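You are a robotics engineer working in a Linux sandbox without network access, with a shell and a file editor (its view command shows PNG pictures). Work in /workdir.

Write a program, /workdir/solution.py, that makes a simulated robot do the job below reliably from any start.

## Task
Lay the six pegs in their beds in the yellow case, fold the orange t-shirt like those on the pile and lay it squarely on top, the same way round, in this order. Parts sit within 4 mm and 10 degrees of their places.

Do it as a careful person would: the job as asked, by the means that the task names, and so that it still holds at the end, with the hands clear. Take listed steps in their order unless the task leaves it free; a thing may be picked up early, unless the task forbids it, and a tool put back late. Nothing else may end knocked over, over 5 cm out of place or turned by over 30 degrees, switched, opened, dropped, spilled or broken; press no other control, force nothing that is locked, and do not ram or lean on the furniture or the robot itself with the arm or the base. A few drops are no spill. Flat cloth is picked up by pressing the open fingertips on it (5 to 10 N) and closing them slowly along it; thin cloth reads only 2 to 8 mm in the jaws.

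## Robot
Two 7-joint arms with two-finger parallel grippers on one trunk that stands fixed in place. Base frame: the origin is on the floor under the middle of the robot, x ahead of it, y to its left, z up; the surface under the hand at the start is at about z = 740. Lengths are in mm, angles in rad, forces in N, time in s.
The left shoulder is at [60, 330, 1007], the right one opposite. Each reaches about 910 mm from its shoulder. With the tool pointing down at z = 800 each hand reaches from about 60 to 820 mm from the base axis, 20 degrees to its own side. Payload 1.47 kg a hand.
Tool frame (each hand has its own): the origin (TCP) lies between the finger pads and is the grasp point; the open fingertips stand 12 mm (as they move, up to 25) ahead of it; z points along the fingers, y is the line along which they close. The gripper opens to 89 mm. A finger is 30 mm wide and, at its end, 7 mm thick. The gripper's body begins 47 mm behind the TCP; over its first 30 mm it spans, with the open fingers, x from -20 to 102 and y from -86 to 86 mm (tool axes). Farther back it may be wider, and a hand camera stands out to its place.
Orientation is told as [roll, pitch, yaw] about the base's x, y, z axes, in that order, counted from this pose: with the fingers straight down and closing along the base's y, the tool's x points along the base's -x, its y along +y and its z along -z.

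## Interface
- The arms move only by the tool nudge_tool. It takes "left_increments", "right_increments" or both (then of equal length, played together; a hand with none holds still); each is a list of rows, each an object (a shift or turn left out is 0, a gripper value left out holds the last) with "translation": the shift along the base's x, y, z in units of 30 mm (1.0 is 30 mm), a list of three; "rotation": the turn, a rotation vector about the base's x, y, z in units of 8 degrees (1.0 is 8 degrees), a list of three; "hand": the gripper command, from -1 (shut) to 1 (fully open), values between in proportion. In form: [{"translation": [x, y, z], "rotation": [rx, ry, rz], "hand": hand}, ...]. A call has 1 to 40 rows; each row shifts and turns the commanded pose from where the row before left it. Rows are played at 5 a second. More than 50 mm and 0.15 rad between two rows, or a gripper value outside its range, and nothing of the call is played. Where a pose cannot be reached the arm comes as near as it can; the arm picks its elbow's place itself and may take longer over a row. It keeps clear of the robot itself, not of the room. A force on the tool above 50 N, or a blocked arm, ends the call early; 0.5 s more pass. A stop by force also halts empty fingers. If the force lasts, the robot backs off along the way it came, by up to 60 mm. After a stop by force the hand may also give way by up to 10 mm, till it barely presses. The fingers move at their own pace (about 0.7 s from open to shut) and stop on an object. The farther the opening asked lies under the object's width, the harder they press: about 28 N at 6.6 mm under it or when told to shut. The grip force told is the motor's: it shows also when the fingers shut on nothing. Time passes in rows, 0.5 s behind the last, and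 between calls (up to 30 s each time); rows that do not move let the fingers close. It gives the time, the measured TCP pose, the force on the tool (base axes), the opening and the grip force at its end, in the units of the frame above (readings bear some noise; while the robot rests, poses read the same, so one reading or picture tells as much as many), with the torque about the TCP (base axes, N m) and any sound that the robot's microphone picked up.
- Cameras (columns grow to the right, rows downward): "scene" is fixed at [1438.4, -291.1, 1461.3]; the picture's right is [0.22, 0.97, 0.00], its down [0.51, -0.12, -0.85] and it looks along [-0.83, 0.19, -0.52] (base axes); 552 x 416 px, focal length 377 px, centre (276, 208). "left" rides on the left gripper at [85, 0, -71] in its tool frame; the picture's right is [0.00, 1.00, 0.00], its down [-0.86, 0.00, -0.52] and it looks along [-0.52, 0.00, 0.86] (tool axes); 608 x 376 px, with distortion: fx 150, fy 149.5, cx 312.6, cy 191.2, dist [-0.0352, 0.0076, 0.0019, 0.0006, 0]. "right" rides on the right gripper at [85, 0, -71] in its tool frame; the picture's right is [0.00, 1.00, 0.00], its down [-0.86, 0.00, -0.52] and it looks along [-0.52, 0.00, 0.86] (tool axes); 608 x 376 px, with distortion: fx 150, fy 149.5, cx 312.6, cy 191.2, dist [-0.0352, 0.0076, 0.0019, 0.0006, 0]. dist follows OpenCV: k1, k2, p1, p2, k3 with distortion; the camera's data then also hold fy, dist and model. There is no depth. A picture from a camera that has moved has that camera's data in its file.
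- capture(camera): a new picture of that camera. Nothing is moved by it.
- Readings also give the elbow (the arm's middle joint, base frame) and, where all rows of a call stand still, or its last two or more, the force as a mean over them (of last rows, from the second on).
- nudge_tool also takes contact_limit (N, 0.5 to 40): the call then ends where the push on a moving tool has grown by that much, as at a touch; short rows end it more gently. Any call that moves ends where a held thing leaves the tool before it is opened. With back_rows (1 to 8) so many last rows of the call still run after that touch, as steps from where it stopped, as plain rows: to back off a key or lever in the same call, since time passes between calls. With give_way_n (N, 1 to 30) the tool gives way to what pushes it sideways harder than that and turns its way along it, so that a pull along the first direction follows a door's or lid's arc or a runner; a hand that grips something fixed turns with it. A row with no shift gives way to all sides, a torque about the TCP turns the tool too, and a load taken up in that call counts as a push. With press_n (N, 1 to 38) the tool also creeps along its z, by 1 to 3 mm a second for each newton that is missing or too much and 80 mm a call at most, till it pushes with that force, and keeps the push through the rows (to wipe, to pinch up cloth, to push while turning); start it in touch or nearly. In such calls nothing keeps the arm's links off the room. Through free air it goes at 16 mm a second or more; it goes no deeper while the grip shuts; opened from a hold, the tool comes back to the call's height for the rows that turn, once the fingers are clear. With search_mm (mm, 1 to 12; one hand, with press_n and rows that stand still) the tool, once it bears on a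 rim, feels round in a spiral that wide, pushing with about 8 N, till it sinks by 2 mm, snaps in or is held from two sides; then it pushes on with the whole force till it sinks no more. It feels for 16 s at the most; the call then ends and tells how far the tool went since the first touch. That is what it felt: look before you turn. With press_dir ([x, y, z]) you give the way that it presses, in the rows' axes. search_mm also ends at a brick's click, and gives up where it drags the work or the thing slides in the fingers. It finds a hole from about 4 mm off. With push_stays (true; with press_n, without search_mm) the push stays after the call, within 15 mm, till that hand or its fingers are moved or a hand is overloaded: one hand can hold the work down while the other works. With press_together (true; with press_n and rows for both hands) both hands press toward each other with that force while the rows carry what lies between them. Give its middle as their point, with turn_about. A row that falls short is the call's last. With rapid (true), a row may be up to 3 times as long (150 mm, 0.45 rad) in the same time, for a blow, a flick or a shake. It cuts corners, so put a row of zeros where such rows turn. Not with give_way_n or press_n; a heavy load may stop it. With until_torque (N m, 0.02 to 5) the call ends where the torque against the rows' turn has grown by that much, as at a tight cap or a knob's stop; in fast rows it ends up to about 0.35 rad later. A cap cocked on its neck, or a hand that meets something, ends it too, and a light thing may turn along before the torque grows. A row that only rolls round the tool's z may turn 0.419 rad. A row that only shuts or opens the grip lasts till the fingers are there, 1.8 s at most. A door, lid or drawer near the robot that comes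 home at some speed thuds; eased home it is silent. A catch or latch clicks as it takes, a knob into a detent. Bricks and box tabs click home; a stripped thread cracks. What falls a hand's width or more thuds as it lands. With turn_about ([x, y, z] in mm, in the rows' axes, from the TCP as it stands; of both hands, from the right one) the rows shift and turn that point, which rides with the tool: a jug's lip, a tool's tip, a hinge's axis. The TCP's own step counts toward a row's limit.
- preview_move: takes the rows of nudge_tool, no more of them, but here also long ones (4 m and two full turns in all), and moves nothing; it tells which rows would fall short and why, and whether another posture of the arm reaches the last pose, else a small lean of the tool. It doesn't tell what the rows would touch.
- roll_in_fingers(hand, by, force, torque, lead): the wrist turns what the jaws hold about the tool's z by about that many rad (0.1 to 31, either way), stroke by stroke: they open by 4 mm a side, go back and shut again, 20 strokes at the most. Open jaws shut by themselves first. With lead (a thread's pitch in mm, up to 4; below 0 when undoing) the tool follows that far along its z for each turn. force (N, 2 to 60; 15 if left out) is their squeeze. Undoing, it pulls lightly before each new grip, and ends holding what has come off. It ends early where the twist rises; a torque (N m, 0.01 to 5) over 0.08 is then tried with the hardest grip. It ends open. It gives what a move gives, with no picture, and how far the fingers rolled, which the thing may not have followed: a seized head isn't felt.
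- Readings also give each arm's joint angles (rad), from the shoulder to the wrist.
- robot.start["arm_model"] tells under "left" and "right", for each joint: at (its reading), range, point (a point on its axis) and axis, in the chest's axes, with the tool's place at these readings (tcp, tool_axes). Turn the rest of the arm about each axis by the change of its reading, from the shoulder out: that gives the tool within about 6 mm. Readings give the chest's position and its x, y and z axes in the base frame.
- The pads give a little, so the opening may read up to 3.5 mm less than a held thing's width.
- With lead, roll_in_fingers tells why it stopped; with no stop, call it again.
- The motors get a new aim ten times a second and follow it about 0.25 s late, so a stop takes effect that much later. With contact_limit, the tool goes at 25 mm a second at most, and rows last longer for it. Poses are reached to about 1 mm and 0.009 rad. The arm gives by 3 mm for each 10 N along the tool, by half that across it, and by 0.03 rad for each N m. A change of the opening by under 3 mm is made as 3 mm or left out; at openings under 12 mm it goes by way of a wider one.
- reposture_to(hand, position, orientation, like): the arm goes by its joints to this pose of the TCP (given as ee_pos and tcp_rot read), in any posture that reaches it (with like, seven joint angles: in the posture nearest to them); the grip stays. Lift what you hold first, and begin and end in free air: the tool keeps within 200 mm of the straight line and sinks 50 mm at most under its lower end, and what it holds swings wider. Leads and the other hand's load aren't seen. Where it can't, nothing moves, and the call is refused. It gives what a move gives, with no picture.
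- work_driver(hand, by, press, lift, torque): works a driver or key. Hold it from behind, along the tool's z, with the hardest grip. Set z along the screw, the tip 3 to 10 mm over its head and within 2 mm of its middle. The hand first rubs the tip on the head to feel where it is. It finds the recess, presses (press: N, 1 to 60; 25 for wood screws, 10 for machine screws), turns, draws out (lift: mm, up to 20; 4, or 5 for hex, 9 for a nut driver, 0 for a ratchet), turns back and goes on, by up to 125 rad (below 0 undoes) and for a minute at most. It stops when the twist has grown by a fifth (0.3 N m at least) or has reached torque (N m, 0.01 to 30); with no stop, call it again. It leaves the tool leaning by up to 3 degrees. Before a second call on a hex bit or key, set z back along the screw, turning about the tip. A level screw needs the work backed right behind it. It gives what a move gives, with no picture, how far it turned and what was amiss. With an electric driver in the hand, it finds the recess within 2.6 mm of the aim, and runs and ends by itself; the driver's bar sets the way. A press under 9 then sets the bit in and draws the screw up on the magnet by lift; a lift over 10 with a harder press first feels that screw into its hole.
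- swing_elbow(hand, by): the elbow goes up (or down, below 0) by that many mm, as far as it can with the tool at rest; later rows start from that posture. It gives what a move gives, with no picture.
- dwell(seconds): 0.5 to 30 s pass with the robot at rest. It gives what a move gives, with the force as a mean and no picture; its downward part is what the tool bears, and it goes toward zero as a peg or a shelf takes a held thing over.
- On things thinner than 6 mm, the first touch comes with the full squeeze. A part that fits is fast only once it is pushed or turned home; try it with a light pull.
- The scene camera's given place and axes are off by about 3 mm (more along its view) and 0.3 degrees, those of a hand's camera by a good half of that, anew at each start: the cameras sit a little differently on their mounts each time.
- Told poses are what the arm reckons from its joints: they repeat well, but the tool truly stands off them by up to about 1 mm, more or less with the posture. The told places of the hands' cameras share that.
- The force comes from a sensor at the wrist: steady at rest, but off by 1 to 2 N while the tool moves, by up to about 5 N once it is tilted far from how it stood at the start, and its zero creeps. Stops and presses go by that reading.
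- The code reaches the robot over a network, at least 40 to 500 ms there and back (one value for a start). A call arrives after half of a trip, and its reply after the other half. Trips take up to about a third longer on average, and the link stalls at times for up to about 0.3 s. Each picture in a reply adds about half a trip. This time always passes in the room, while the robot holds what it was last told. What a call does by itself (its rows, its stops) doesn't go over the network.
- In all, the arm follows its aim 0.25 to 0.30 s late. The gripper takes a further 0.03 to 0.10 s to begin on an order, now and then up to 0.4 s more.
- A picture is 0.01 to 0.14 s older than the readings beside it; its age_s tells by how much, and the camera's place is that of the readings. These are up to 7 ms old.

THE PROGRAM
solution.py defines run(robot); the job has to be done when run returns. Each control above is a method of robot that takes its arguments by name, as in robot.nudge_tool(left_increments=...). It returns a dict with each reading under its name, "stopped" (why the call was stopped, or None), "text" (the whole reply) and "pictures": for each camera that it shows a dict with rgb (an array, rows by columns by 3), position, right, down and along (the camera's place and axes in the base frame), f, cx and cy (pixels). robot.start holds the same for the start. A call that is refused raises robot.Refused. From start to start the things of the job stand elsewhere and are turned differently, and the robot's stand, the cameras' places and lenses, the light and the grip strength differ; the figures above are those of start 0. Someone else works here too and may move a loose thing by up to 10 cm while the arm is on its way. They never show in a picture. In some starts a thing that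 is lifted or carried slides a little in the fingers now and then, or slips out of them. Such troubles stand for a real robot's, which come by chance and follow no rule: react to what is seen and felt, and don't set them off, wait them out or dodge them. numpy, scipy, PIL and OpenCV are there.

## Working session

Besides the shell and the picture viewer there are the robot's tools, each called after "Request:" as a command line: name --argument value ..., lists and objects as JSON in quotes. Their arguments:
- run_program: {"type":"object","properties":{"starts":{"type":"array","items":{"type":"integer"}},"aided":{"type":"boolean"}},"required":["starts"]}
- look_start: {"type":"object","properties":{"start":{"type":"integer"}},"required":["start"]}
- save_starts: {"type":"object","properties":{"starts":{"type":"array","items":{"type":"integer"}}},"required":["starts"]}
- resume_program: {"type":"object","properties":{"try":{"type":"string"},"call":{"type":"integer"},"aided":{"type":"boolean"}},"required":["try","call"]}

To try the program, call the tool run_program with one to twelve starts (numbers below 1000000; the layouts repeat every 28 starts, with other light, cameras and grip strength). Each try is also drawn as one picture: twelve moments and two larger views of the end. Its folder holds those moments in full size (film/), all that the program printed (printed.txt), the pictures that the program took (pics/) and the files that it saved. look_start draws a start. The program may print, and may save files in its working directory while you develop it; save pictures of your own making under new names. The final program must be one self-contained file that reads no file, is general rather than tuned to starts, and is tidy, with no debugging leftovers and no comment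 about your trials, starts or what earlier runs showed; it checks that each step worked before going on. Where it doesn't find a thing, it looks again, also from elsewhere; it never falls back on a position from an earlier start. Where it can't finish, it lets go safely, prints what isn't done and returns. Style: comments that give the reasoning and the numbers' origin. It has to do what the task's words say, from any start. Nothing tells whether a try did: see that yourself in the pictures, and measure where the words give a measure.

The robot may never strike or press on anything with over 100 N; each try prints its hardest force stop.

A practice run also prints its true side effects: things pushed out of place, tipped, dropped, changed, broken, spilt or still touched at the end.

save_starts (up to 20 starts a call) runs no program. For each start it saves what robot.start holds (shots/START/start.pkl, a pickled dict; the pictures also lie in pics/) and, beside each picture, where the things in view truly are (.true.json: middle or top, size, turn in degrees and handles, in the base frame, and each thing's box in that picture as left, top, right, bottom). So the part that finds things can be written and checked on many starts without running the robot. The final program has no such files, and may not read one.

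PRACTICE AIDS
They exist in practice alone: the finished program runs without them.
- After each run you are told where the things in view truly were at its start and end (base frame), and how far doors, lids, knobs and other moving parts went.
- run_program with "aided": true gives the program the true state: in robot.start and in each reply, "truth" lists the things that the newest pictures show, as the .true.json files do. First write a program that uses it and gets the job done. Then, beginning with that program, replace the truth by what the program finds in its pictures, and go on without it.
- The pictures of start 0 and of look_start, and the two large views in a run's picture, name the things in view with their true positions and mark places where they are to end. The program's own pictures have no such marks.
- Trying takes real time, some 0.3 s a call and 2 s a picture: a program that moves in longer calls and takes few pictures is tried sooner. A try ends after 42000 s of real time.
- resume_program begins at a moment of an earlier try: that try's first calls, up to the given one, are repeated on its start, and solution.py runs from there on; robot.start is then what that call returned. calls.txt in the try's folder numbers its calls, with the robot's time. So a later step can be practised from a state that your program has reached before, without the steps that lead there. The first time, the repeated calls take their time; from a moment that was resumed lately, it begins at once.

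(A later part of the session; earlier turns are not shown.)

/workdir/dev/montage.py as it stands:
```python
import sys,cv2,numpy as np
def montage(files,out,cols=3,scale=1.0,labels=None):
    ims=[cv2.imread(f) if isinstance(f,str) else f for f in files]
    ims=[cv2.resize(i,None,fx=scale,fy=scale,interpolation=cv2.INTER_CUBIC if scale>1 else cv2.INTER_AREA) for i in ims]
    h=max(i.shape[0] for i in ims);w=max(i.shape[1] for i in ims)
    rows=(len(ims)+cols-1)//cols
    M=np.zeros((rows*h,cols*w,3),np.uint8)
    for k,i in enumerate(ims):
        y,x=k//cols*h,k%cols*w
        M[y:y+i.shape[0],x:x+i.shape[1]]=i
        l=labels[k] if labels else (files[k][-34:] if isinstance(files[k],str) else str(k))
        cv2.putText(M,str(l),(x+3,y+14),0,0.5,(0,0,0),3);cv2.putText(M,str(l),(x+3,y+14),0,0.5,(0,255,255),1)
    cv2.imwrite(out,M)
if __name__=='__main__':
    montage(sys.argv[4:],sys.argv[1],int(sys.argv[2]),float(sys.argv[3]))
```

View /workdir/tmp/m1.png

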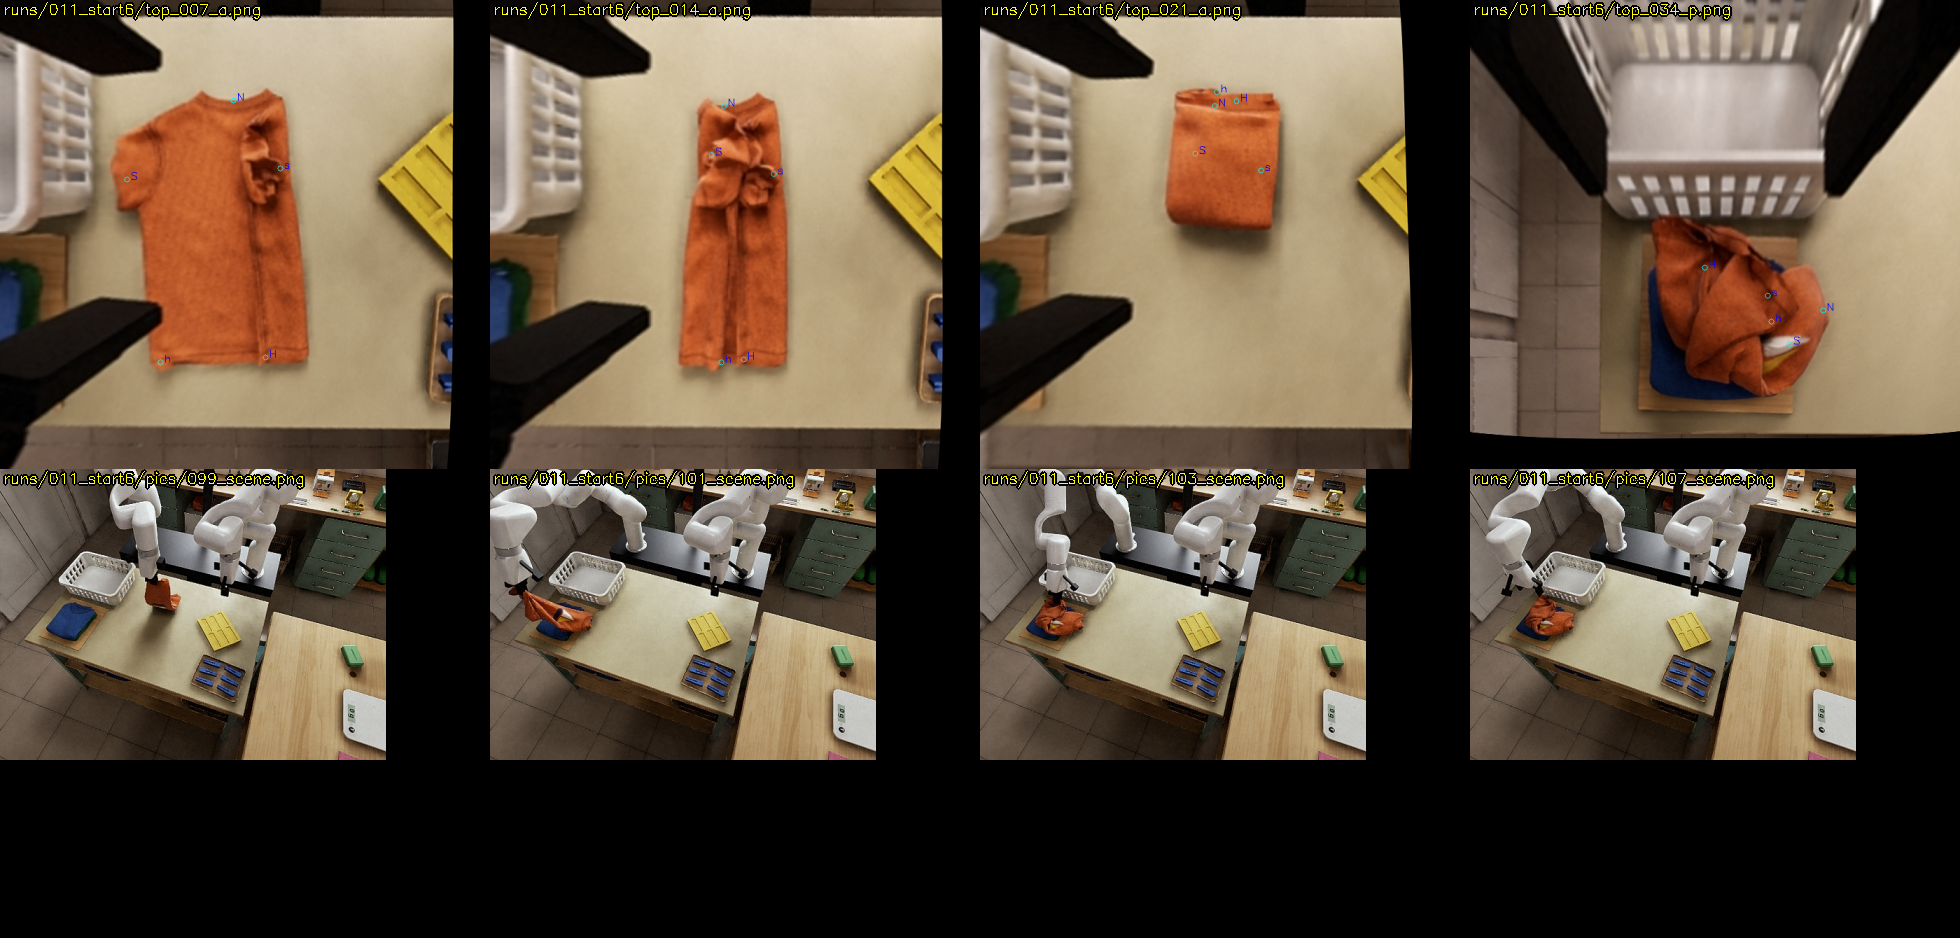

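```bash
cd /workdir; ls; ls dev runs; cat dev/base.py; cat dev/e8.py
```

```text
dev
pics
runs
shots
solution.py
start0
tmp
dev:
base.py
e1.py
e2.py
e3.py
e4.py
e5.py
e6.py
e7.py
e8.py
mk.sh
montage.py

runs:
002_start1
004_start0
005_start0
006_start0
006_start12
006_start21
007_start1
007_start16
007_start25
007_start6
008_start1
008_start16
008_start25
008_start6
009_start6
010_start6
011_start6
import numpy as np, cv2, time, pickle, os
from scipy.spatial.transform import Rotation as Rot

R_DOWN = np.diag([-1.0, 1.0, -1.0])
def rot_of(rpy): return Rot.from_euler('xyz', rpy).as_matrix() @ R_DOWN
def rpy_of(R): return Rot.from_matrix(R @ R_DOWN.T).as_euler('xyz')
def down(yaw=0.0, pitch=0.0, roll=0.0): return rot_of(np.radians([roll, pitch, yaw]))
def V(*a): return np.array(a, float)

def log(*a):
    with open('log.txt','a') as f: print(*a,file=f)
def fm(v): return None if v is None else np.round(np.asarray(v,float)).astype(int).tolist()
def tip(w): return float(np.interp(w,[0,20,35,50,70,89],[25,25.3,24.7,23,18.5,12.5]))
def frame(z,x):
    z=np.asarray(z,float);z=z/np.linalg.norm(z);x=np.asarray(x,float);x=x-z*(x@z);x/=np.linalg.norm(x)
    return np.column_stack([x,np.cross(z,x),z])
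class Bot:
    def __init__(s, robot):
        s.robot = robot; s.last = robot.start; s.n = 0; s.shirt=None; s.things={}; s.note(robot.start); s.t0=time.time()
        s.grip = {h: robot.start[h+'_grip_width'] for h in ('left','right')}
    def pos(s, h): return np.array(s.last[h+'_ee_pos'], float)
    def rot(s, h): return rot_of(s.last[h+'_tcp_rot'])
    def force(s,h): return np.array(s.last[h+'_contact_force'], float)
    def width(s,h): return s.last[h+'_grip_width']
    def rows(s, h, way, n):
        p, R = s.pos(h), s.rot(h); out=[]
        for (q, Q, w), k in zip(way, n):
            q = p if q is None else np.asarray(q,float); Q = R if Q is None else Q
            d=(q-p)/k/30; r=Rot.from_matrix(Q@R.T).as_rotvec()/k/np.radians(8)
            for i in range(k):
                row={'translation':d.tolist(),'rotation':r.tolist()}
                if w is not None: row['hand']=float(np.clip(w/44.5-1,-1,1))
                out.append(row)
            p,R=q,Q
        return out
    def counts(s,h,way,step,turn):
        p, R = s.pos(h), s.rot(h); n=[]
        for q,Q,w in way:
            q = p if q is None else np.asarray(q,float); Q = R if Q is None else Q
            n.append(max(1,int(np.ceil(max(np.linalg.norm(q-p)/step, Rot.from_matrix(Q@R.T).magnitude()/turn)))))
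            p,R=q,Q
        return n
    def path(s, ways, step=45, turn=0.14, **kw):
        n=np.max([s.counts(h,w,step,turn) for h,w in ways.items()],0)
        rows={h:s.rows(h,w,n) for h,w in ways.items()}
        N=int(n.sum())
        for i in range(0,N,40):
            s.call('nudge_tool',**{h+'_increments':r[i:i+40] for h,r in rows.items()},**kw)
            if s.last['stopped']: break
        return s.last
    def move(s,h,p=None,R=None,w=None,**kw): return s.path({h:[(p,R,w)]},**kw)
    def call(s,name,**kw):
        t=time.time()
        r=getattr(s.robot,name)(**kw); s.n+=1
        if 'left_ee_pos' in r: s.last=r
        if name!='capture':
            log(f"#{s.n} {name[:5]} t={r.get('time_s')} real={time.time()-t:.0f} L={fm(r.get('left_ee_pos'))} {r.get('left_grip_width')} {r.get('left_gripper_force')} {fm(r.get('left_contact_force'))} R={fm(r.get('right_ee_pos'))} {r.get('right_grip_width')} {r.get('right_gripper_force')} {fm(r.get('right_contact_force'))} {(r.get('stopped') or '')[:90]}",*[l[:200] for l in r['text'].split('\n') if 'reach' in l or 'sound' in l])
        s.note(r)
        return r
    def note(s,r):
        for t in r.get('truth',[]):
            if t['name'].startswith('orange'): s.shirt=t
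            s.things[t['name']]=t
    def look(s,c,name=None):
        r=s.call('capture',camera=c); pic=r['pictures'][c]
        t=s.shirt
        log(f"#{s.n} cap {c}",*([fm(t['own_corners']),fm(t['neck']),t['lies_open'],t['top_z']] if t else []))
        return pic
def yaw_way(p0,p1,y0,y1,w=None,pitch=0):
    k=max(1,int(np.ceil(abs(y1-y0)/90)))
    return [(p0+(p1-p0)*i/k,down(y0+(y1-y0)*i/k),w) for i in range(1,k+1)]
def still(b,h,n,w0=None,w1=None,**kw):
    rows=[{'translation':[0,0,0]} for i in range(n)]
    if w1 is not None:
        for r,w in zip(rows,np.linspace(w0,w1,n+1)[1:]): r['hand']=float(np.clip(w/44.5-1,-1,1))
    return b.call('nudge_tool',**{h+'_increments':rows},**kw)

def variant(robot,starts):
    P={0:406.4,1:460.6,2:450.5,3:420.6,4:473.7,5:444.1,6:384.8,7:365.0,8:428.0,9:451.0,10:389.0,11:385.6,12:404.8,13:449.7,14:387.2,15:398.2,16:374.2,17:443.4,18:376.6,19:381.5,20:443.5,21:422.4,22:381.4,23:436.0,24:362.3,25:445.6,26:457.4,27:455.0}
    return int(np.argmin([abs(P[s]-robot.start['right_ee_pos'][0]) for s in starts]))
def pinch(b,h,xy,yaw,z0=740,w=40,n=4):
    b.move(h,V(xy[0],xy[1],z0+tip(w)+6),down(yaw),w=w)
    still(b,h,2,press_n=6)
    still(b,h,n,w,0,press_n=6)
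SH={'left':V(60,330,1007),'right':V(60,-330,1007)}
def lean(h,p,yaw,least=0):
    """tool down at yaw, leaned outward till the wrist is in reach"""
    p=np.asarray(p,float); u=p-SH[h]; u[2]=0; u/=np.linalg.norm(u); ax=np.cross([0,0,-1.0],u)
    for a in range(least,80,2):
        T=Rot.from_rotvec(ax*np.radians(a)).as_matrix()
        wrist=p+T@(V(0,0,247)-76*u)
        if np.linalg.norm(wrist-SH[h])<625: break
    return T@down(yaw)
def go(b,h,pts,yaw,w=None,least=0,**kw):
    return b.path({h:[(np.asarray(p,float),lean(h,p,yaw,least),w) for p in pts]},**kw)
def turn(b,h,p,y0,y1,w=None):
    k=max(1,int(np.ceil(abs(y1-y0)/60))); p0=b.pos(h); p=np.asarray(p,float)
    return b.path({h:[(p0+(p-p0)*i/k,lean(h,p0+(p-p0)*i/k,y0+(y1-y0)*i/k),w) for i in range(1,k+1)]})
def pinch(b,h,xy,yaw,z0=740,w=40,R=None):
    t=V(xy[0],xy[1],z0)
    R=lean(h,t+[0,0,25],yaw) if R is None else R
    p=t-R[:,2]*tip(w)+[0,0,abs(R[2,0])*15+abs(R[2,1])*(w/2+7)]
    b.path({h:[(p+[0,0,60],R,w),(p+[0,0,20],R,w),(p+[0,0,7],R,w)]})
    rows=[{'translation':[0,0,0]}]*3+[{'hand':-1}]
    b.call('nudge_tool',**{h+'_increments':rows},press_n=6)
def cam_ray(pic,uv):
    uv=np.asarray(uv,float).reshape(-1,1,2)
    K=np.array([[pic['f'],0,pic['cx']],[0,pic.get('fy',pic['f']),pic['cy']],[0,0,1]])
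    n=cv2.undistortPoints(uv,K,np.asarray(pic.get('dist',np.zeros(5)),float)).reshape(-1,2)
    return n[:,:1]*pic['right']+n[:,1:]*pic['down']+pic['along']
def project(pic,P):
    d=np.asarray(P,float)-pic['position']
    z=d@np.asarray(pic['along']); z=np.where(z<1,1e-3,z)
    x=d@np.asarray(pic['right'])/z; y=d@np.asarray(pic['down'])/z
    k1,k2,p1,p2,k3=pic.get('dist',np.zeros(5)); r2=x*x+y*y; g=1+r2*(k1+r2*(k2+r2*k3))
    return np.stack([pic['cx']+pic['f']*(x*g+2*p1*x*y+p2*(r2+2*x*x)),pic['cy']+pic.get('fy',pic['f'])*(y*g+p1*(r2+2*y*y)+2*p2*x*y)],-1)
def top_view(pic,x0,x1,y0,y1,z,res=1.0):
    X,Y=np.meshgrid(np.arange(x0,x1,res),np.arange(y0,y1,res),indexing='ij')
    uv=project(pic,np.stack([X,Y,np.full_like(X,z)],-1)).clip(-50,2000).astype(np.float32)
    return cv2.remap(pic['rgb'],uv[...,0],uv[...,1],cv2.INTER_CUBIC)
def save_top(b,pic,yc,name):
    im=top_view(pic,230,900,yc-350,yc+350,745)[...,::-1].copy()
    if b.shirt:
        for k,c in enumerate(b.shirt['own_corners']+[b.shirt['neck']]):
            cv2.circle(im,(int(c[1]-yc+350),int(c[0]-230)),4,(255,255,0),1); cv2.putText(im,'HhSsN'[k],(int(c[1]-yc+355),int(c[0]-230)),0,0.5,(255,0,0),1)
    cv2.imwrite(f'top_{b.n:03d}_{name}.png',im)
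SIDE={'left':1,'right':-1}
def inward(h,tilt,az=0):
    """tool pointing to the other hand's side, tilt degrees off straight down, camera outside/below"""
    s=SIDE[h]; t=np.radians(tilt)
    return Rot.from_euler('z',az,degrees=True).as_matrix()@frame([0,-s*np.sin(t),-np.cos(t)],[0,s*np.cos(t),-np.sin(t)])
def two(b,pts,half,tilt=0,w=None,**kw):
    return b.path({h:[(V(p[0],p[1]+SIDE[h]*half,p[2]),lean2(h,V(p[0],p[1]+SIDE[h]*half,p[2]),inward(h,tilt)),w) for p in pts] for h in SIDE},**kw)
def lean2(h,p,R):
    p=np.asarray(p,float); u=p-SH[h]; u[2]=0; u/=np.linalg.norm(u); ax=np.cross([0,0,-1.0],u)
    for a in range(0,80,2):
        T=Rot.from_rotvec(ax*np.radians(a)).as_matrix()@R
        z=T[:,2]; f=p-247*z-SH[h]; e=f-z*(f@z); e/=np.linalg.norm(e)
        if np.linalg.norm(f-76*e)<625: break
    return T
def overhead(b,h,yc,name='a',z=1020):
    b.move(h,V(560,yc+SIDE[h]*10,z),lean2(h,V(560,yc,z),Rot.from_euler('x',SIDE[h]*15,degrees=True).as_matrix()@inward(h,0)),w=89)
    pic=b.look(h); save_top(b,pic,yc,name); return pic
def pinch2(b,targets,w=36,z0=740,force=6):
    ways={}
    for h,(xy,R) in targets.items():
        t=V(xy[0],xy[1],z0); R=lean2(h,t+[0,0,25],R)
        p=t-R[:,2]*tip(w)+[0,0,abs(R[2,0])*15+abs(R[2,1])*(w/2+7)]
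        ways[h]=[(p+[0,0,60],R,w),(p+[0,0,18],R,w),(p+[0,0,6],R,w)]
    b.path(ways)
    rows=[{'translation':[0,0,0]}]*3+[{'hand':-1}]
    b.call('nudge_tool',**{h+'_increments':rows for h in targets},press_n=force)
def axis_rot(a,deg): return Rot.from_rotvec(np.asarray(a,float)/np.linalg.norm(a)*np.radians(deg)).as_matrix()
def unit(v): v=np.asarray(v,float); return v/np.linalg.norm(v)
def shirt_frame(b):
    C=np.array(b.shirt['own_corners']); C[:,2]=740
    o=(C[0]+C[1])/2; u=unit(C[0]-C[1]); 
    if u[1]<0: u=-u
    v=np.cross([0,0,1],u)
    if v@(np.array(b.shirt['centre'])-o)<0: v=-v
    return o,u,v
def park(b,yc,skip=None):
    b.path({h:[(b.pos(h)+[0,0,70],None,None),(V(450,yc+SIDE[h]*250,1000),down(-180+SIDE[h]*45),None)] for h in SIDE})
def overhead(b,h,yc,name='a',z=1030):
    b.move(h,V(550,yc+SIDE[h]*10,z),lean2(h,V(550,yc,z),Rot.from_euler('x',SIDE[h]*10,degrees=True).as_matrix()@inward(h,0)),w=89)
    pic=b.look(h); save_top(b,pic,yc,name); return pic
def side_fold(b,o,u,v,s,yc,half=88):
    far,near=('left','right') if s>0 else ('right','left')
    if v[0]>0: far,near=near,far
    R=down(-180+np.degrees(np.arctan2(u[1],u[0]))-90)
    pts={far:(135,22),near:(175,275)}
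    b.path({h:[(o+u*s*a+v*c+[0,0,160],lean2(h,o+u*s*a+v*c+[0,0,160],R),36)] for h,(a,c) in pts.items()})
    pinch2(b,{h:(o+u*s*a+v*c,R) for h,(a,c) in pts.items()})
    b.look(far); b.look(near)
    ways={}
    for h,(a,c) in pts.items():
        r=a-half; ways[h]=[]
        for t in (30,60,90,120,150,180):
            T=axis_rot(np.cross(u*s,[0,0,1]),(t-90)*0+30*max(0,t-90)/90)@R
            q=o+u*s*(half+(r-4*t/180)*np.cos(np.radians(t)))+v*c+[0,0,r*0.7*np.sin(np.radians(t))+3+12*t/180]
            p=q-T[:,2]*25
            ways[h].append((p,lean2(h,p,T),None))
    b.path(ways,step=25)
    b.look(far); b.look(near)
    b.path({h:[(b.pos(h)+[0,0,2],None,30),(b.pos(h)+[0,0,4],None,30),(b.pos(h)+[0,0,6],None,30),(b.pos(h)-u*s*25+[0,0,30],None,30)] for h in SIDE})
    park(b,yc); overhead(b,'left',yc); b.move('left',V(450,yc+250,1000),down(-135))
def release(b,hs,away,w=24):
    b.path({h:[(b.pos(h)+[0,0,2],None,w),(b.pos(h)+[0,0,4],None,w),(b.pos(h)+[0,0,6],None,w),(b.pos(h)+away+[0,0,30],None,w),(b.pos(h)+away+[0,0,70],None,w)] for h in hs})
def arc(h,start,end,R0,R1,rise,n=6,drop=14):
    out=[];rv=Rot.from_matrix(R1@R0.T).as_rotvec()
    for t in np.linspace(0,1,n+1)[1:]:
        T=Rot.from_rotvec(rv*t).as_matrix()@R0
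        q=start+(end-start)*(1-np.cos(np.pi*t))/2+[0,0,rise*np.sin(np.pi*t)+drop*t+2]
        T=lean2(h,q+[0,0,25],T)
        out.append((q-T[:,2]*25,T,None))
    return out
def peek(b,yc,name='a'):
    b.path({'left':[(V(500,yc+10,1000),lean2('left',V(500,yc,1000),axis_rot([1,0,0],10)@inward('left',0)),89)],'right':[(V(450,yc-280,1000),down(-225),36)]})
    save_top(b,b.look('left'),yc,name)
def run(robot):
    b=Bot(robot); yc=-42
    o=V(743,-40,740);u=unit([0.012,1,0]);v=np.cross([0,0,1],u)
    P=lambda a,c,z=0:o+u*a+v*c+[0,0,z]
    half=88
    for s,edge in ((1,172),(-1,188)):
        far,near=('left','right') if s>0 else ('right','left')
        R={far:down(-180),near:inward(near,15)}
        pts={far:(136,22),near:(edge-20,285)}
        b.path({h:[(P(SIDE[h]*150,pts[h][1],220),down(-180+SIDE[h]*45),36),(P(s*a,c,130),lean2(h,P(s*a,c,130),R[h]),36)] for h,(a,c) in pts.items()})
        pinch2(b,{h:(P(s*a,c),R[h]) for h,(a,c) in pts.items()})
        b.path({h:arc(h,P(s*a,c),P(s*(2*half-a+6),c),R[h],axis_rot([1,0,0],s*25)@R[h] if h==far else inward(h,30),0.7*(a-half)) for h,(a,c) in pts.items()},step=25)
        release(b,SIDE,-u*s*15)
        peek(b,yc)
    R={h:inward(h,15) for h in SIDE}
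    b.path({h:[(P(SIDE[h]*62,8,130),lean2(h,P(SIDE[h]*62,8,130),R[h]),36)] for h in SIDE})
    pinch2(b,{h:(P(SIDE[h]*62,6),R[h]) for h in SIDE})
    b.path({h:arc(h,P(SIDE[h]*62,6),P(SIDE[h]*62,362),R[h],axis_rot([0,1,0],-30)@R[h],130,n=8,drop=18) for h in SIDE},step=30)
    release(b,SIDE,v*15)
    peek(b,yc)
    b.path({'left':[(V(450,yc+300,1000),None,None)],'right':[(P(0,360,150),down(-270),50)]})
    pinch2(b,{'right':(P(0,358),down(-270))},w=50)
    b.look('right')
    b.path({'right':[(P(0,330,110),None,None),(P(0,220,270),None,None)]})
    b.look('scene')
    pile=V(695,-417,787)
    turn(b,'right',pile+[60,0,270],-270,-90)
    b.look('scene')
    R=axis_rot([0,1,0],-30)@down(-90)
    b.path({'right':[(q-lean2('right',q,R)[:,2]*25,lean2('right',q,R),None) for q in (pile+[95,0,215],pile+[85,0,180],pile+[20,0,125],pile+[-45,0,65],pile+[-75,0,20])]},step=25)
    b.look('scene')
    release(b,['right'],V(-20,0,0),w=30)
    b.move('right',V(660,-417,950),lean2('right',V(660,-417,950),down(-180)),w=89)
    save_top(b,b.look('right'),-417,'p');b.look('scene')
```

```bash
cd /workdir; ls runs/011_start6 runs/011_start6/pics; cat runs/011_start6/log.txt | cut -c1-220; cat shots/6/pics/000_scene.true.json | python3 -c "
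import json,sys
d=json.load(sys.stdin)
print(type(d))
for t in (d if isinstance(d,list) else d.get('things',d)): print(t)
" | cut -c1-600
```

```text
runs/011_start6:
calls.txt
film
film.png
log.txt
pics
printed.txt
solution.py
top_007_a.png
top_014_a.png
top_021_a.png
top_034_p.png

runs/011_start6/pics:
063_left.json
063_left.png
073_left.json
073_left.png
082_left.json
082_left.png
091_left.json
091_left.png
096_right.json
096_right.png
099_scene.json
099_scene.png
101_scene.json
101_scene.png
103_scene.json
103_scene.png
106_right.json
106_right.png
107_scene.json
107_scene.png
#1 nudge t=105.9 real=7 L=[715, 106, 962] 36.0 0.1 [0, 0, 1] R=[456, -186, 960] 36.0 0.0 [0, 0, 0]  left hand out of reach, approached as far as the arm can: row 7 (row 7: the arm is stretched; short by 9.0 mm and 0.035 
#2 nudge t=108.9 real=15 L=[722, 96, 772] 36.0 0.1 [0, -1, 0] R=[460, 109, 774] 36.0 0.4 [0, 0, 0] 
#3 nudge t=115.4 real=94 L=[723, 96, 766] 2.4 24.9 [-1, 0, 6] R=[461, 113, 770] 4.8 3.6 [0, -1, 6] 
#4 nudge t=119.0 real=46 L=[712, 0, 774] 2.4 24.7 [0, 0, 0] R=[458, -20, 776] 3.2 24.6 [0, 0, 5] 
#5 nudge t=121.7 real=24 L=[712, -15, 844] 23.7 0.1 [0, 0, 0] R=[457, -36, 844] 24.4 0.0 [0, 0, 0] 
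#6 nudge t=124.9 real=5 L=[499, -32, 1000] 88.8 0.0 [0, 0, 0] R=[450, -322, 1000] 36.4 0.0 [0, 0, 0] 
#7 cap left [[740, -13, 755], [747, -163, 751], [486, -211, 741], [470, 8, 763]] [373, -59, 742] 0.71 777.0
#8 nudge t=130.2 real=7 L=[456, -203, 871] 36.4 0.0 [0, -1, 0] R=[719, -176, 870] 36.4 0.2 [0, 0, 0] 
#9 nudge t=132.7 real=15 L=[456, -199, 773] 36.4 0.1 [0, 0, 0] R=[719, -176, 771] 36.4 0.0 [0, 0, 0] 
#10 nudge t=135.5 real=33 L=[458, -203, 769] 4.3 24.8 [1, 0, 6] R=[721, -174, 767] 2.4 24.4 [-2, 0, 7] 
#11 nudge t=139.6 real=54 L=[456, -39, 778] 4.3 25.0 [0, -2, 10] R=[715, -79, 774] 2.4 25.0 [-1, 0, 0] 
#12 nudge t=142.2 real=30 L=[455, -22, 842] 23.7 0.0 [0, 0, 1] R=[715, -63, 843] 24.4 0.1 [0, 0, 0] 
#13 nudge t=145.1 real=4 L=[500, -31, 1001] 88.8 0.1 [0, 0, 0] R=[450, -323, 1000] 35.1 0.2 [0, 0, 0] 
#14 cap left [[743, -30, 755], [747, -62, 757], [451, -76, 761], [478, 13, 764]] [381, -58, 742] 0.42 786.0
#15 nudge t=148.5 real=4 L=[736, 22, 869] 35.6 0.0 [0, 0, 0] R=[735, -102, 870] 35.1 0.0 [0, 0, 0] 
#16 nudge t=150.8 real=13 L=[735, 28, 776] 35.6 0.1 [0, -1, 1] R=[737, -108, 776] 35.1 0.1 [0, 0, 0] 
#17 nudge t=153.4 real=28 L=[738, 25, 767] 1.5 25.3 [-3, 1, 7] R=[737, -106, 769] 2.8 24.6 [-1, -1, 6] 
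#18 nudge t=159.8 real=72 L=[369, 32, 776] 1.5 24.5 [0, 0, 1] R=[367, -105, 777] 2.8 24.5 [0, 0, 0] 
#19 nudge t=161.7 real=17 L=[353, 33, 846] 23.7 0.1 [0, 0, 0] R=[352, -104, 848] 23.9 0.0 [0, 0, 0] 
#20 nudge t=164.5 real=4 L=[472, -20, 971] 88.3 0.1 [0, 0, 0] R=[437, -292, 978] 36.0 0.0 [0, 0, 0]  left hand out of reach, approached as far as the arm can: row 6 (row 6: joint 6 at its end (1 is at the shoulder); shor
#21 cap left [[374, -26, 745], [361, -54, 745], [449, -85, 756], [473, 9, 758]] [381, -57, 741] 0.24 782.0
#22 nudge t=168.3 real=5 L=[450, 258, 1000] 88.3 0.1 [0, 0, 0] R=[383, -36, 890] 50.0 0.0 [0, 0, 0] 
#23 nudge t=170.0 real=8 L=[450, 259, 1000] 88.3 0.0 [0, -1, 0] R=[386, -35, 771] 50.4 1.2 [0, -1, 6] 
#24 nudge t=176.5 real=80 L=[450, 258, 1000] 88.3 0.0 [0, -1, 0] R=[386, -35, 772] 6.4 9.7 [1, -1, 6] 
#25 cap right [[386, -27, 742], [358, -54, 750], [441, -83, 753], [460, 13, 757]] [373, -55, 741] 0.21 785.0
#26 nudge t=180.0 real=35 L=[450, 258, 1000] 88.3 0.0 [0, -1, 0] R=[521, -37, 1007] 5.2 25.3 [0, 0, 0] 
#27 cap scene [[520, -30, 978], [474, -38, 904], [443, -83, 757], [455, 15, 769]] [376, -56, 742] 0.17 1010.0
#28 nudge t=186.1 real=73 L=[450, 258, 1000] 88.3 0.1 [0, 0, 0] R=[757, -416, 1059] 4.8 24.6 [0, 0, 0] 
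#29 cap scene [[765, -429, 1029], [811, -414, 951], [723, -309, 788], [653, -345, 799]] [675, -274, 751] 0.19 1060.0
#30 nudge t=190.6 real=66 L=[450, 258, 1000] 88.3 0.0 [0, 0, 0] R=[607, -417, 827] 4.3 24.8 [0, 0, 0] 
#31 cap scene [[623, -428, 801], [689, -338, 833], [721, -311, 772], [651, -342, 799]] [673, -263, 749] 0.24 842.0
#32 nudge t=193.0 real=31 L=[450, 258, 1000] 88.3 0.0 [0, -1, 0] R=[588, -418, 897] 29.5 0.0 [0, 0, 0] 
#33 nudge t=196.2 real=13 L=[450, 258, 1000] 88.3 0.1 [0, -1, 0] R=[660, -416, 950] 88.8 0.1 [0, 0, 0] 
#34 cap right [[612, -432, 807], [689, -337, 834], [721, -311, 772], [652, -342, 799]] [673, -263, 749] 0.26 841.0
#35 cap scene [[612, -432, 807], [689, -337, 834], [721, -311, 772], [652, -342, 799]] [673, -263, 749] 0.26 841.0
<class 'dict'>
{'name': 'yellow peg case', 'centre': [507.0, 258.0, 747.0], 'size': [184.0, 140.0, 15.0], 'yaw': 43.0, 'tilt': 0, 'foot_top_z': [740.0, 755.0], 'box': [282, 202, 345, 262]}
{'name': 'blue storm peg', 'centre': [683.0, 277.0, 752.0], 'size': [76.0, 19.0, 16.0], 'yaw': 91.0, 'tilt': 0, 'foot_top_z': [744.0, 760.0], 'box': [290, 272, 316, 285]}
{'name': 'blue storm peg', 'centre': [690.0, 371.0, 752.0], 'size': [76.0, 19.0, 16.0], 'yaw': 78.0, 'tilt': 0, 'foot_top_z': [744.0, 760.0], 'box': [320, 281, 345, 299]}
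{'name': 'blue storm peg', 'centre': [726.0, 274.0, 752.0], 'size': [76.0, 19.0, 16.0], 'yaw': -91.0, 'tilt': 0, 'foot_top_z': [744.0, 760.0], 'box': [285, 283, 310, 297]}
{'name': 'blue storm peg', 'centre': [734.0, 367.0, 752.0], 'size': [76.0, 19.0, 16.0], 'yaw': -101.0, 'tilt': 0, 'foot_top_z': [744.0, 760.0], 'box': [315, 294, 341, 312]}
{'name': 'blue storm peg', 'centre': [770.0, 270.0, 752.0], 'size': [76.0, 19.0, 16.0], 'yaw': 89.0, 'tilt': 0, 'foot_top_z': [744.0, 760.0], 'box': [279, 297, 305, 311]}
{'name': 'blue storm peg', 'centre': [778.0, 364.0, 752.0], 'size': [76.0, 19.0, 16.0], 'yaw': 80.0, 'tilt': 0, 'foot_top_z': [744.0, 760.0], 'box': [309, 308, 336, 326]}
{'name': 'orange t-shirt', 'centre': [431.0, -400.0, 778.0], 'corners': [[467.0, -513.0, 753.0], [517.0, -336.0, 753.0], [370.0, -317.0, 759.0], [336.0, -445.0, 747.0]], 'top_z': 860.0, 'own_corners': [[528.0, -368.0, 747.0], [436.0, -364.0, 745.0], [363.0, -327.0, 748.0], [466.0, -495.0, 745.0]], 'lies_open': 0.23, 'neck': [337.0, -440.0, 755.0], 'box': [118, 136, 177, 187]}
{'name': 'laundry soap bar', 'centre': [530.0, 790.0, 875.0], 'size': [85.0, 55.0, 30.0], 'yaw': -160.0, 'tilt': 0, 'foot_top_z': [860.0, 890.0], 'box': [487, 252, 520, 283]}
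```

View /workdir/start0/pics/000_scene.png

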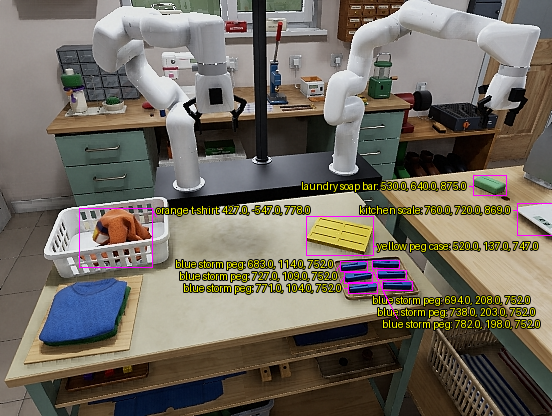

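```bash
cd /workdir; python3 dev/montage.py tmp/m1.png 3 0.7 runs/010_start6/top_0*.png runs/011_start6/top_007_a.png runs/011_start6/top_014_a.png runs/011_start6/top_021_a.png runs/011_start6/top_034_p.png; ls runs/010_start6; python3 - <<'E'
import pickle,json
s=pickle.load(open('shots/6/start.pkl','rb'))
print(s.keys())
for t in json.load(open('shots/6/pics/000_scene.true.json')).items() if isinstance(json.load(open('shots/6/pics/000_scene.true.json')),dict) else []: print(t[0], str(t[1])[:3000])
E
```

```text
calls.txt
film
film.png
log.txt
pics
printed.txt
solution.py
top_012_a.png
top_025_a.png
top_038_a.png
dict_keys(['stopped', 'text', 'time_s', 'left_ee_pos', 'left_tcp_rot', 'left_contact_force', 'left_torque', 'left_grip_width', 'left_gripper_force', 'left_joint angles', 'left_elbow', 'right_ee_pos', 'right_tcp_rot', 'right_contact_force', 'right_torque', 'right_grip_width', 'right_gripper_force', 'right_joint angles', 'right_elbow', 'chest position', 'chest axes', 'pictures', 'arm_model'])
time_s 0.0
things [{'name': 'yellow peg case', 'centre': [507.0, 258.0, 747.0], 'size': [184.0, 140.0, 15.0], 'yaw': 43.0, 'tilt': 0, 'foot_top_z': [740.0, 755.0], 'box': [282, 202, 345, 262]}, {'name': 'blue storm peg', 'centre': [683.0, 277.0, 752.0], 'size': [76.0, 19.0, 16.0], 'yaw': 91.0, 'tilt': 0, 'foot_top_z': [744.0, 760.0], 'box': [290, 272, 316, 285]}, {'name': 'blue storm peg', 'centre': [690.0, 371.0, 752.0], 'size': [76.0, 19.0, 16.0], 'yaw': 78.0, 'tilt': 0, 'foot_top_z': [744.0, 760.0], 'box': [320, 281, 345, 299]}, {'name': 'blue storm peg', 'centre': [726.0, 274.0, 752.0], 'size': [76.0, 19.0, 16.0], 'yaw': -91.0, 'tilt': 0, 'foot_top_z': [744.0, 760.0], 'box': [285, 283, 310, 297]}, {'name': 'blue storm peg', 'centre': [734.0, 367.0, 752.0], 'size': [76.0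, 19.0, 16.0], 'yaw': -101.0, 'tilt': 0, 'foot_top_z': [744.0, 760.0], 'box': [315, 294, 341, 312]}, {'name': 'blue storm peg', 'centre': [770.0, 270.0, 752.0], 'size': [76.0, 19.0, 16.0], 'yaw': 89.0, 'tilt': 0, 'foot_top_z': [744.0, 760.0], 'box': [279, 297, 305, 311]}, {'name': 'blue storm peg', 'centre': [778.0, 364.0, 752.0], 'size': [76.0, 19.0, 16.0], 'yaw': 80.0, 'tilt': 0, 'foot_top_z': [744.0, 760.0], 'box': [309, 308, 336, 326]}, {'name': 'orange t-shirt', 'centre': [431.0, -400.0, 778.0], 'corners': [[467.0, -513.0, 753.0], [517.0, -336.0, 753.0], [370.0, -317.0, 759.0], [336.0, -445.0, 747.0]], 'top_z': 860.0, 'own_corners': [[528.0, -368.0, 747.0], [436.0, -364.0, 745.0], [363.0, -327.0, 748.0], [466.0, -495.0, 745.0]], 'lies_open': 0.23, 'neck': [337.0, -440.0, 755.0], 'box': [118, 136, 177, 187]}, {'name': 'laundry soap bar', 'centre': [530.0, 790.0, 875.0], 'size': [85.0, 55.0, 30.0], 'yaw': -160.0, 'tilt': 0, 'foot_top_z': [860.0, 890.0], 'box': [487, 252, 520, 283]}]
```

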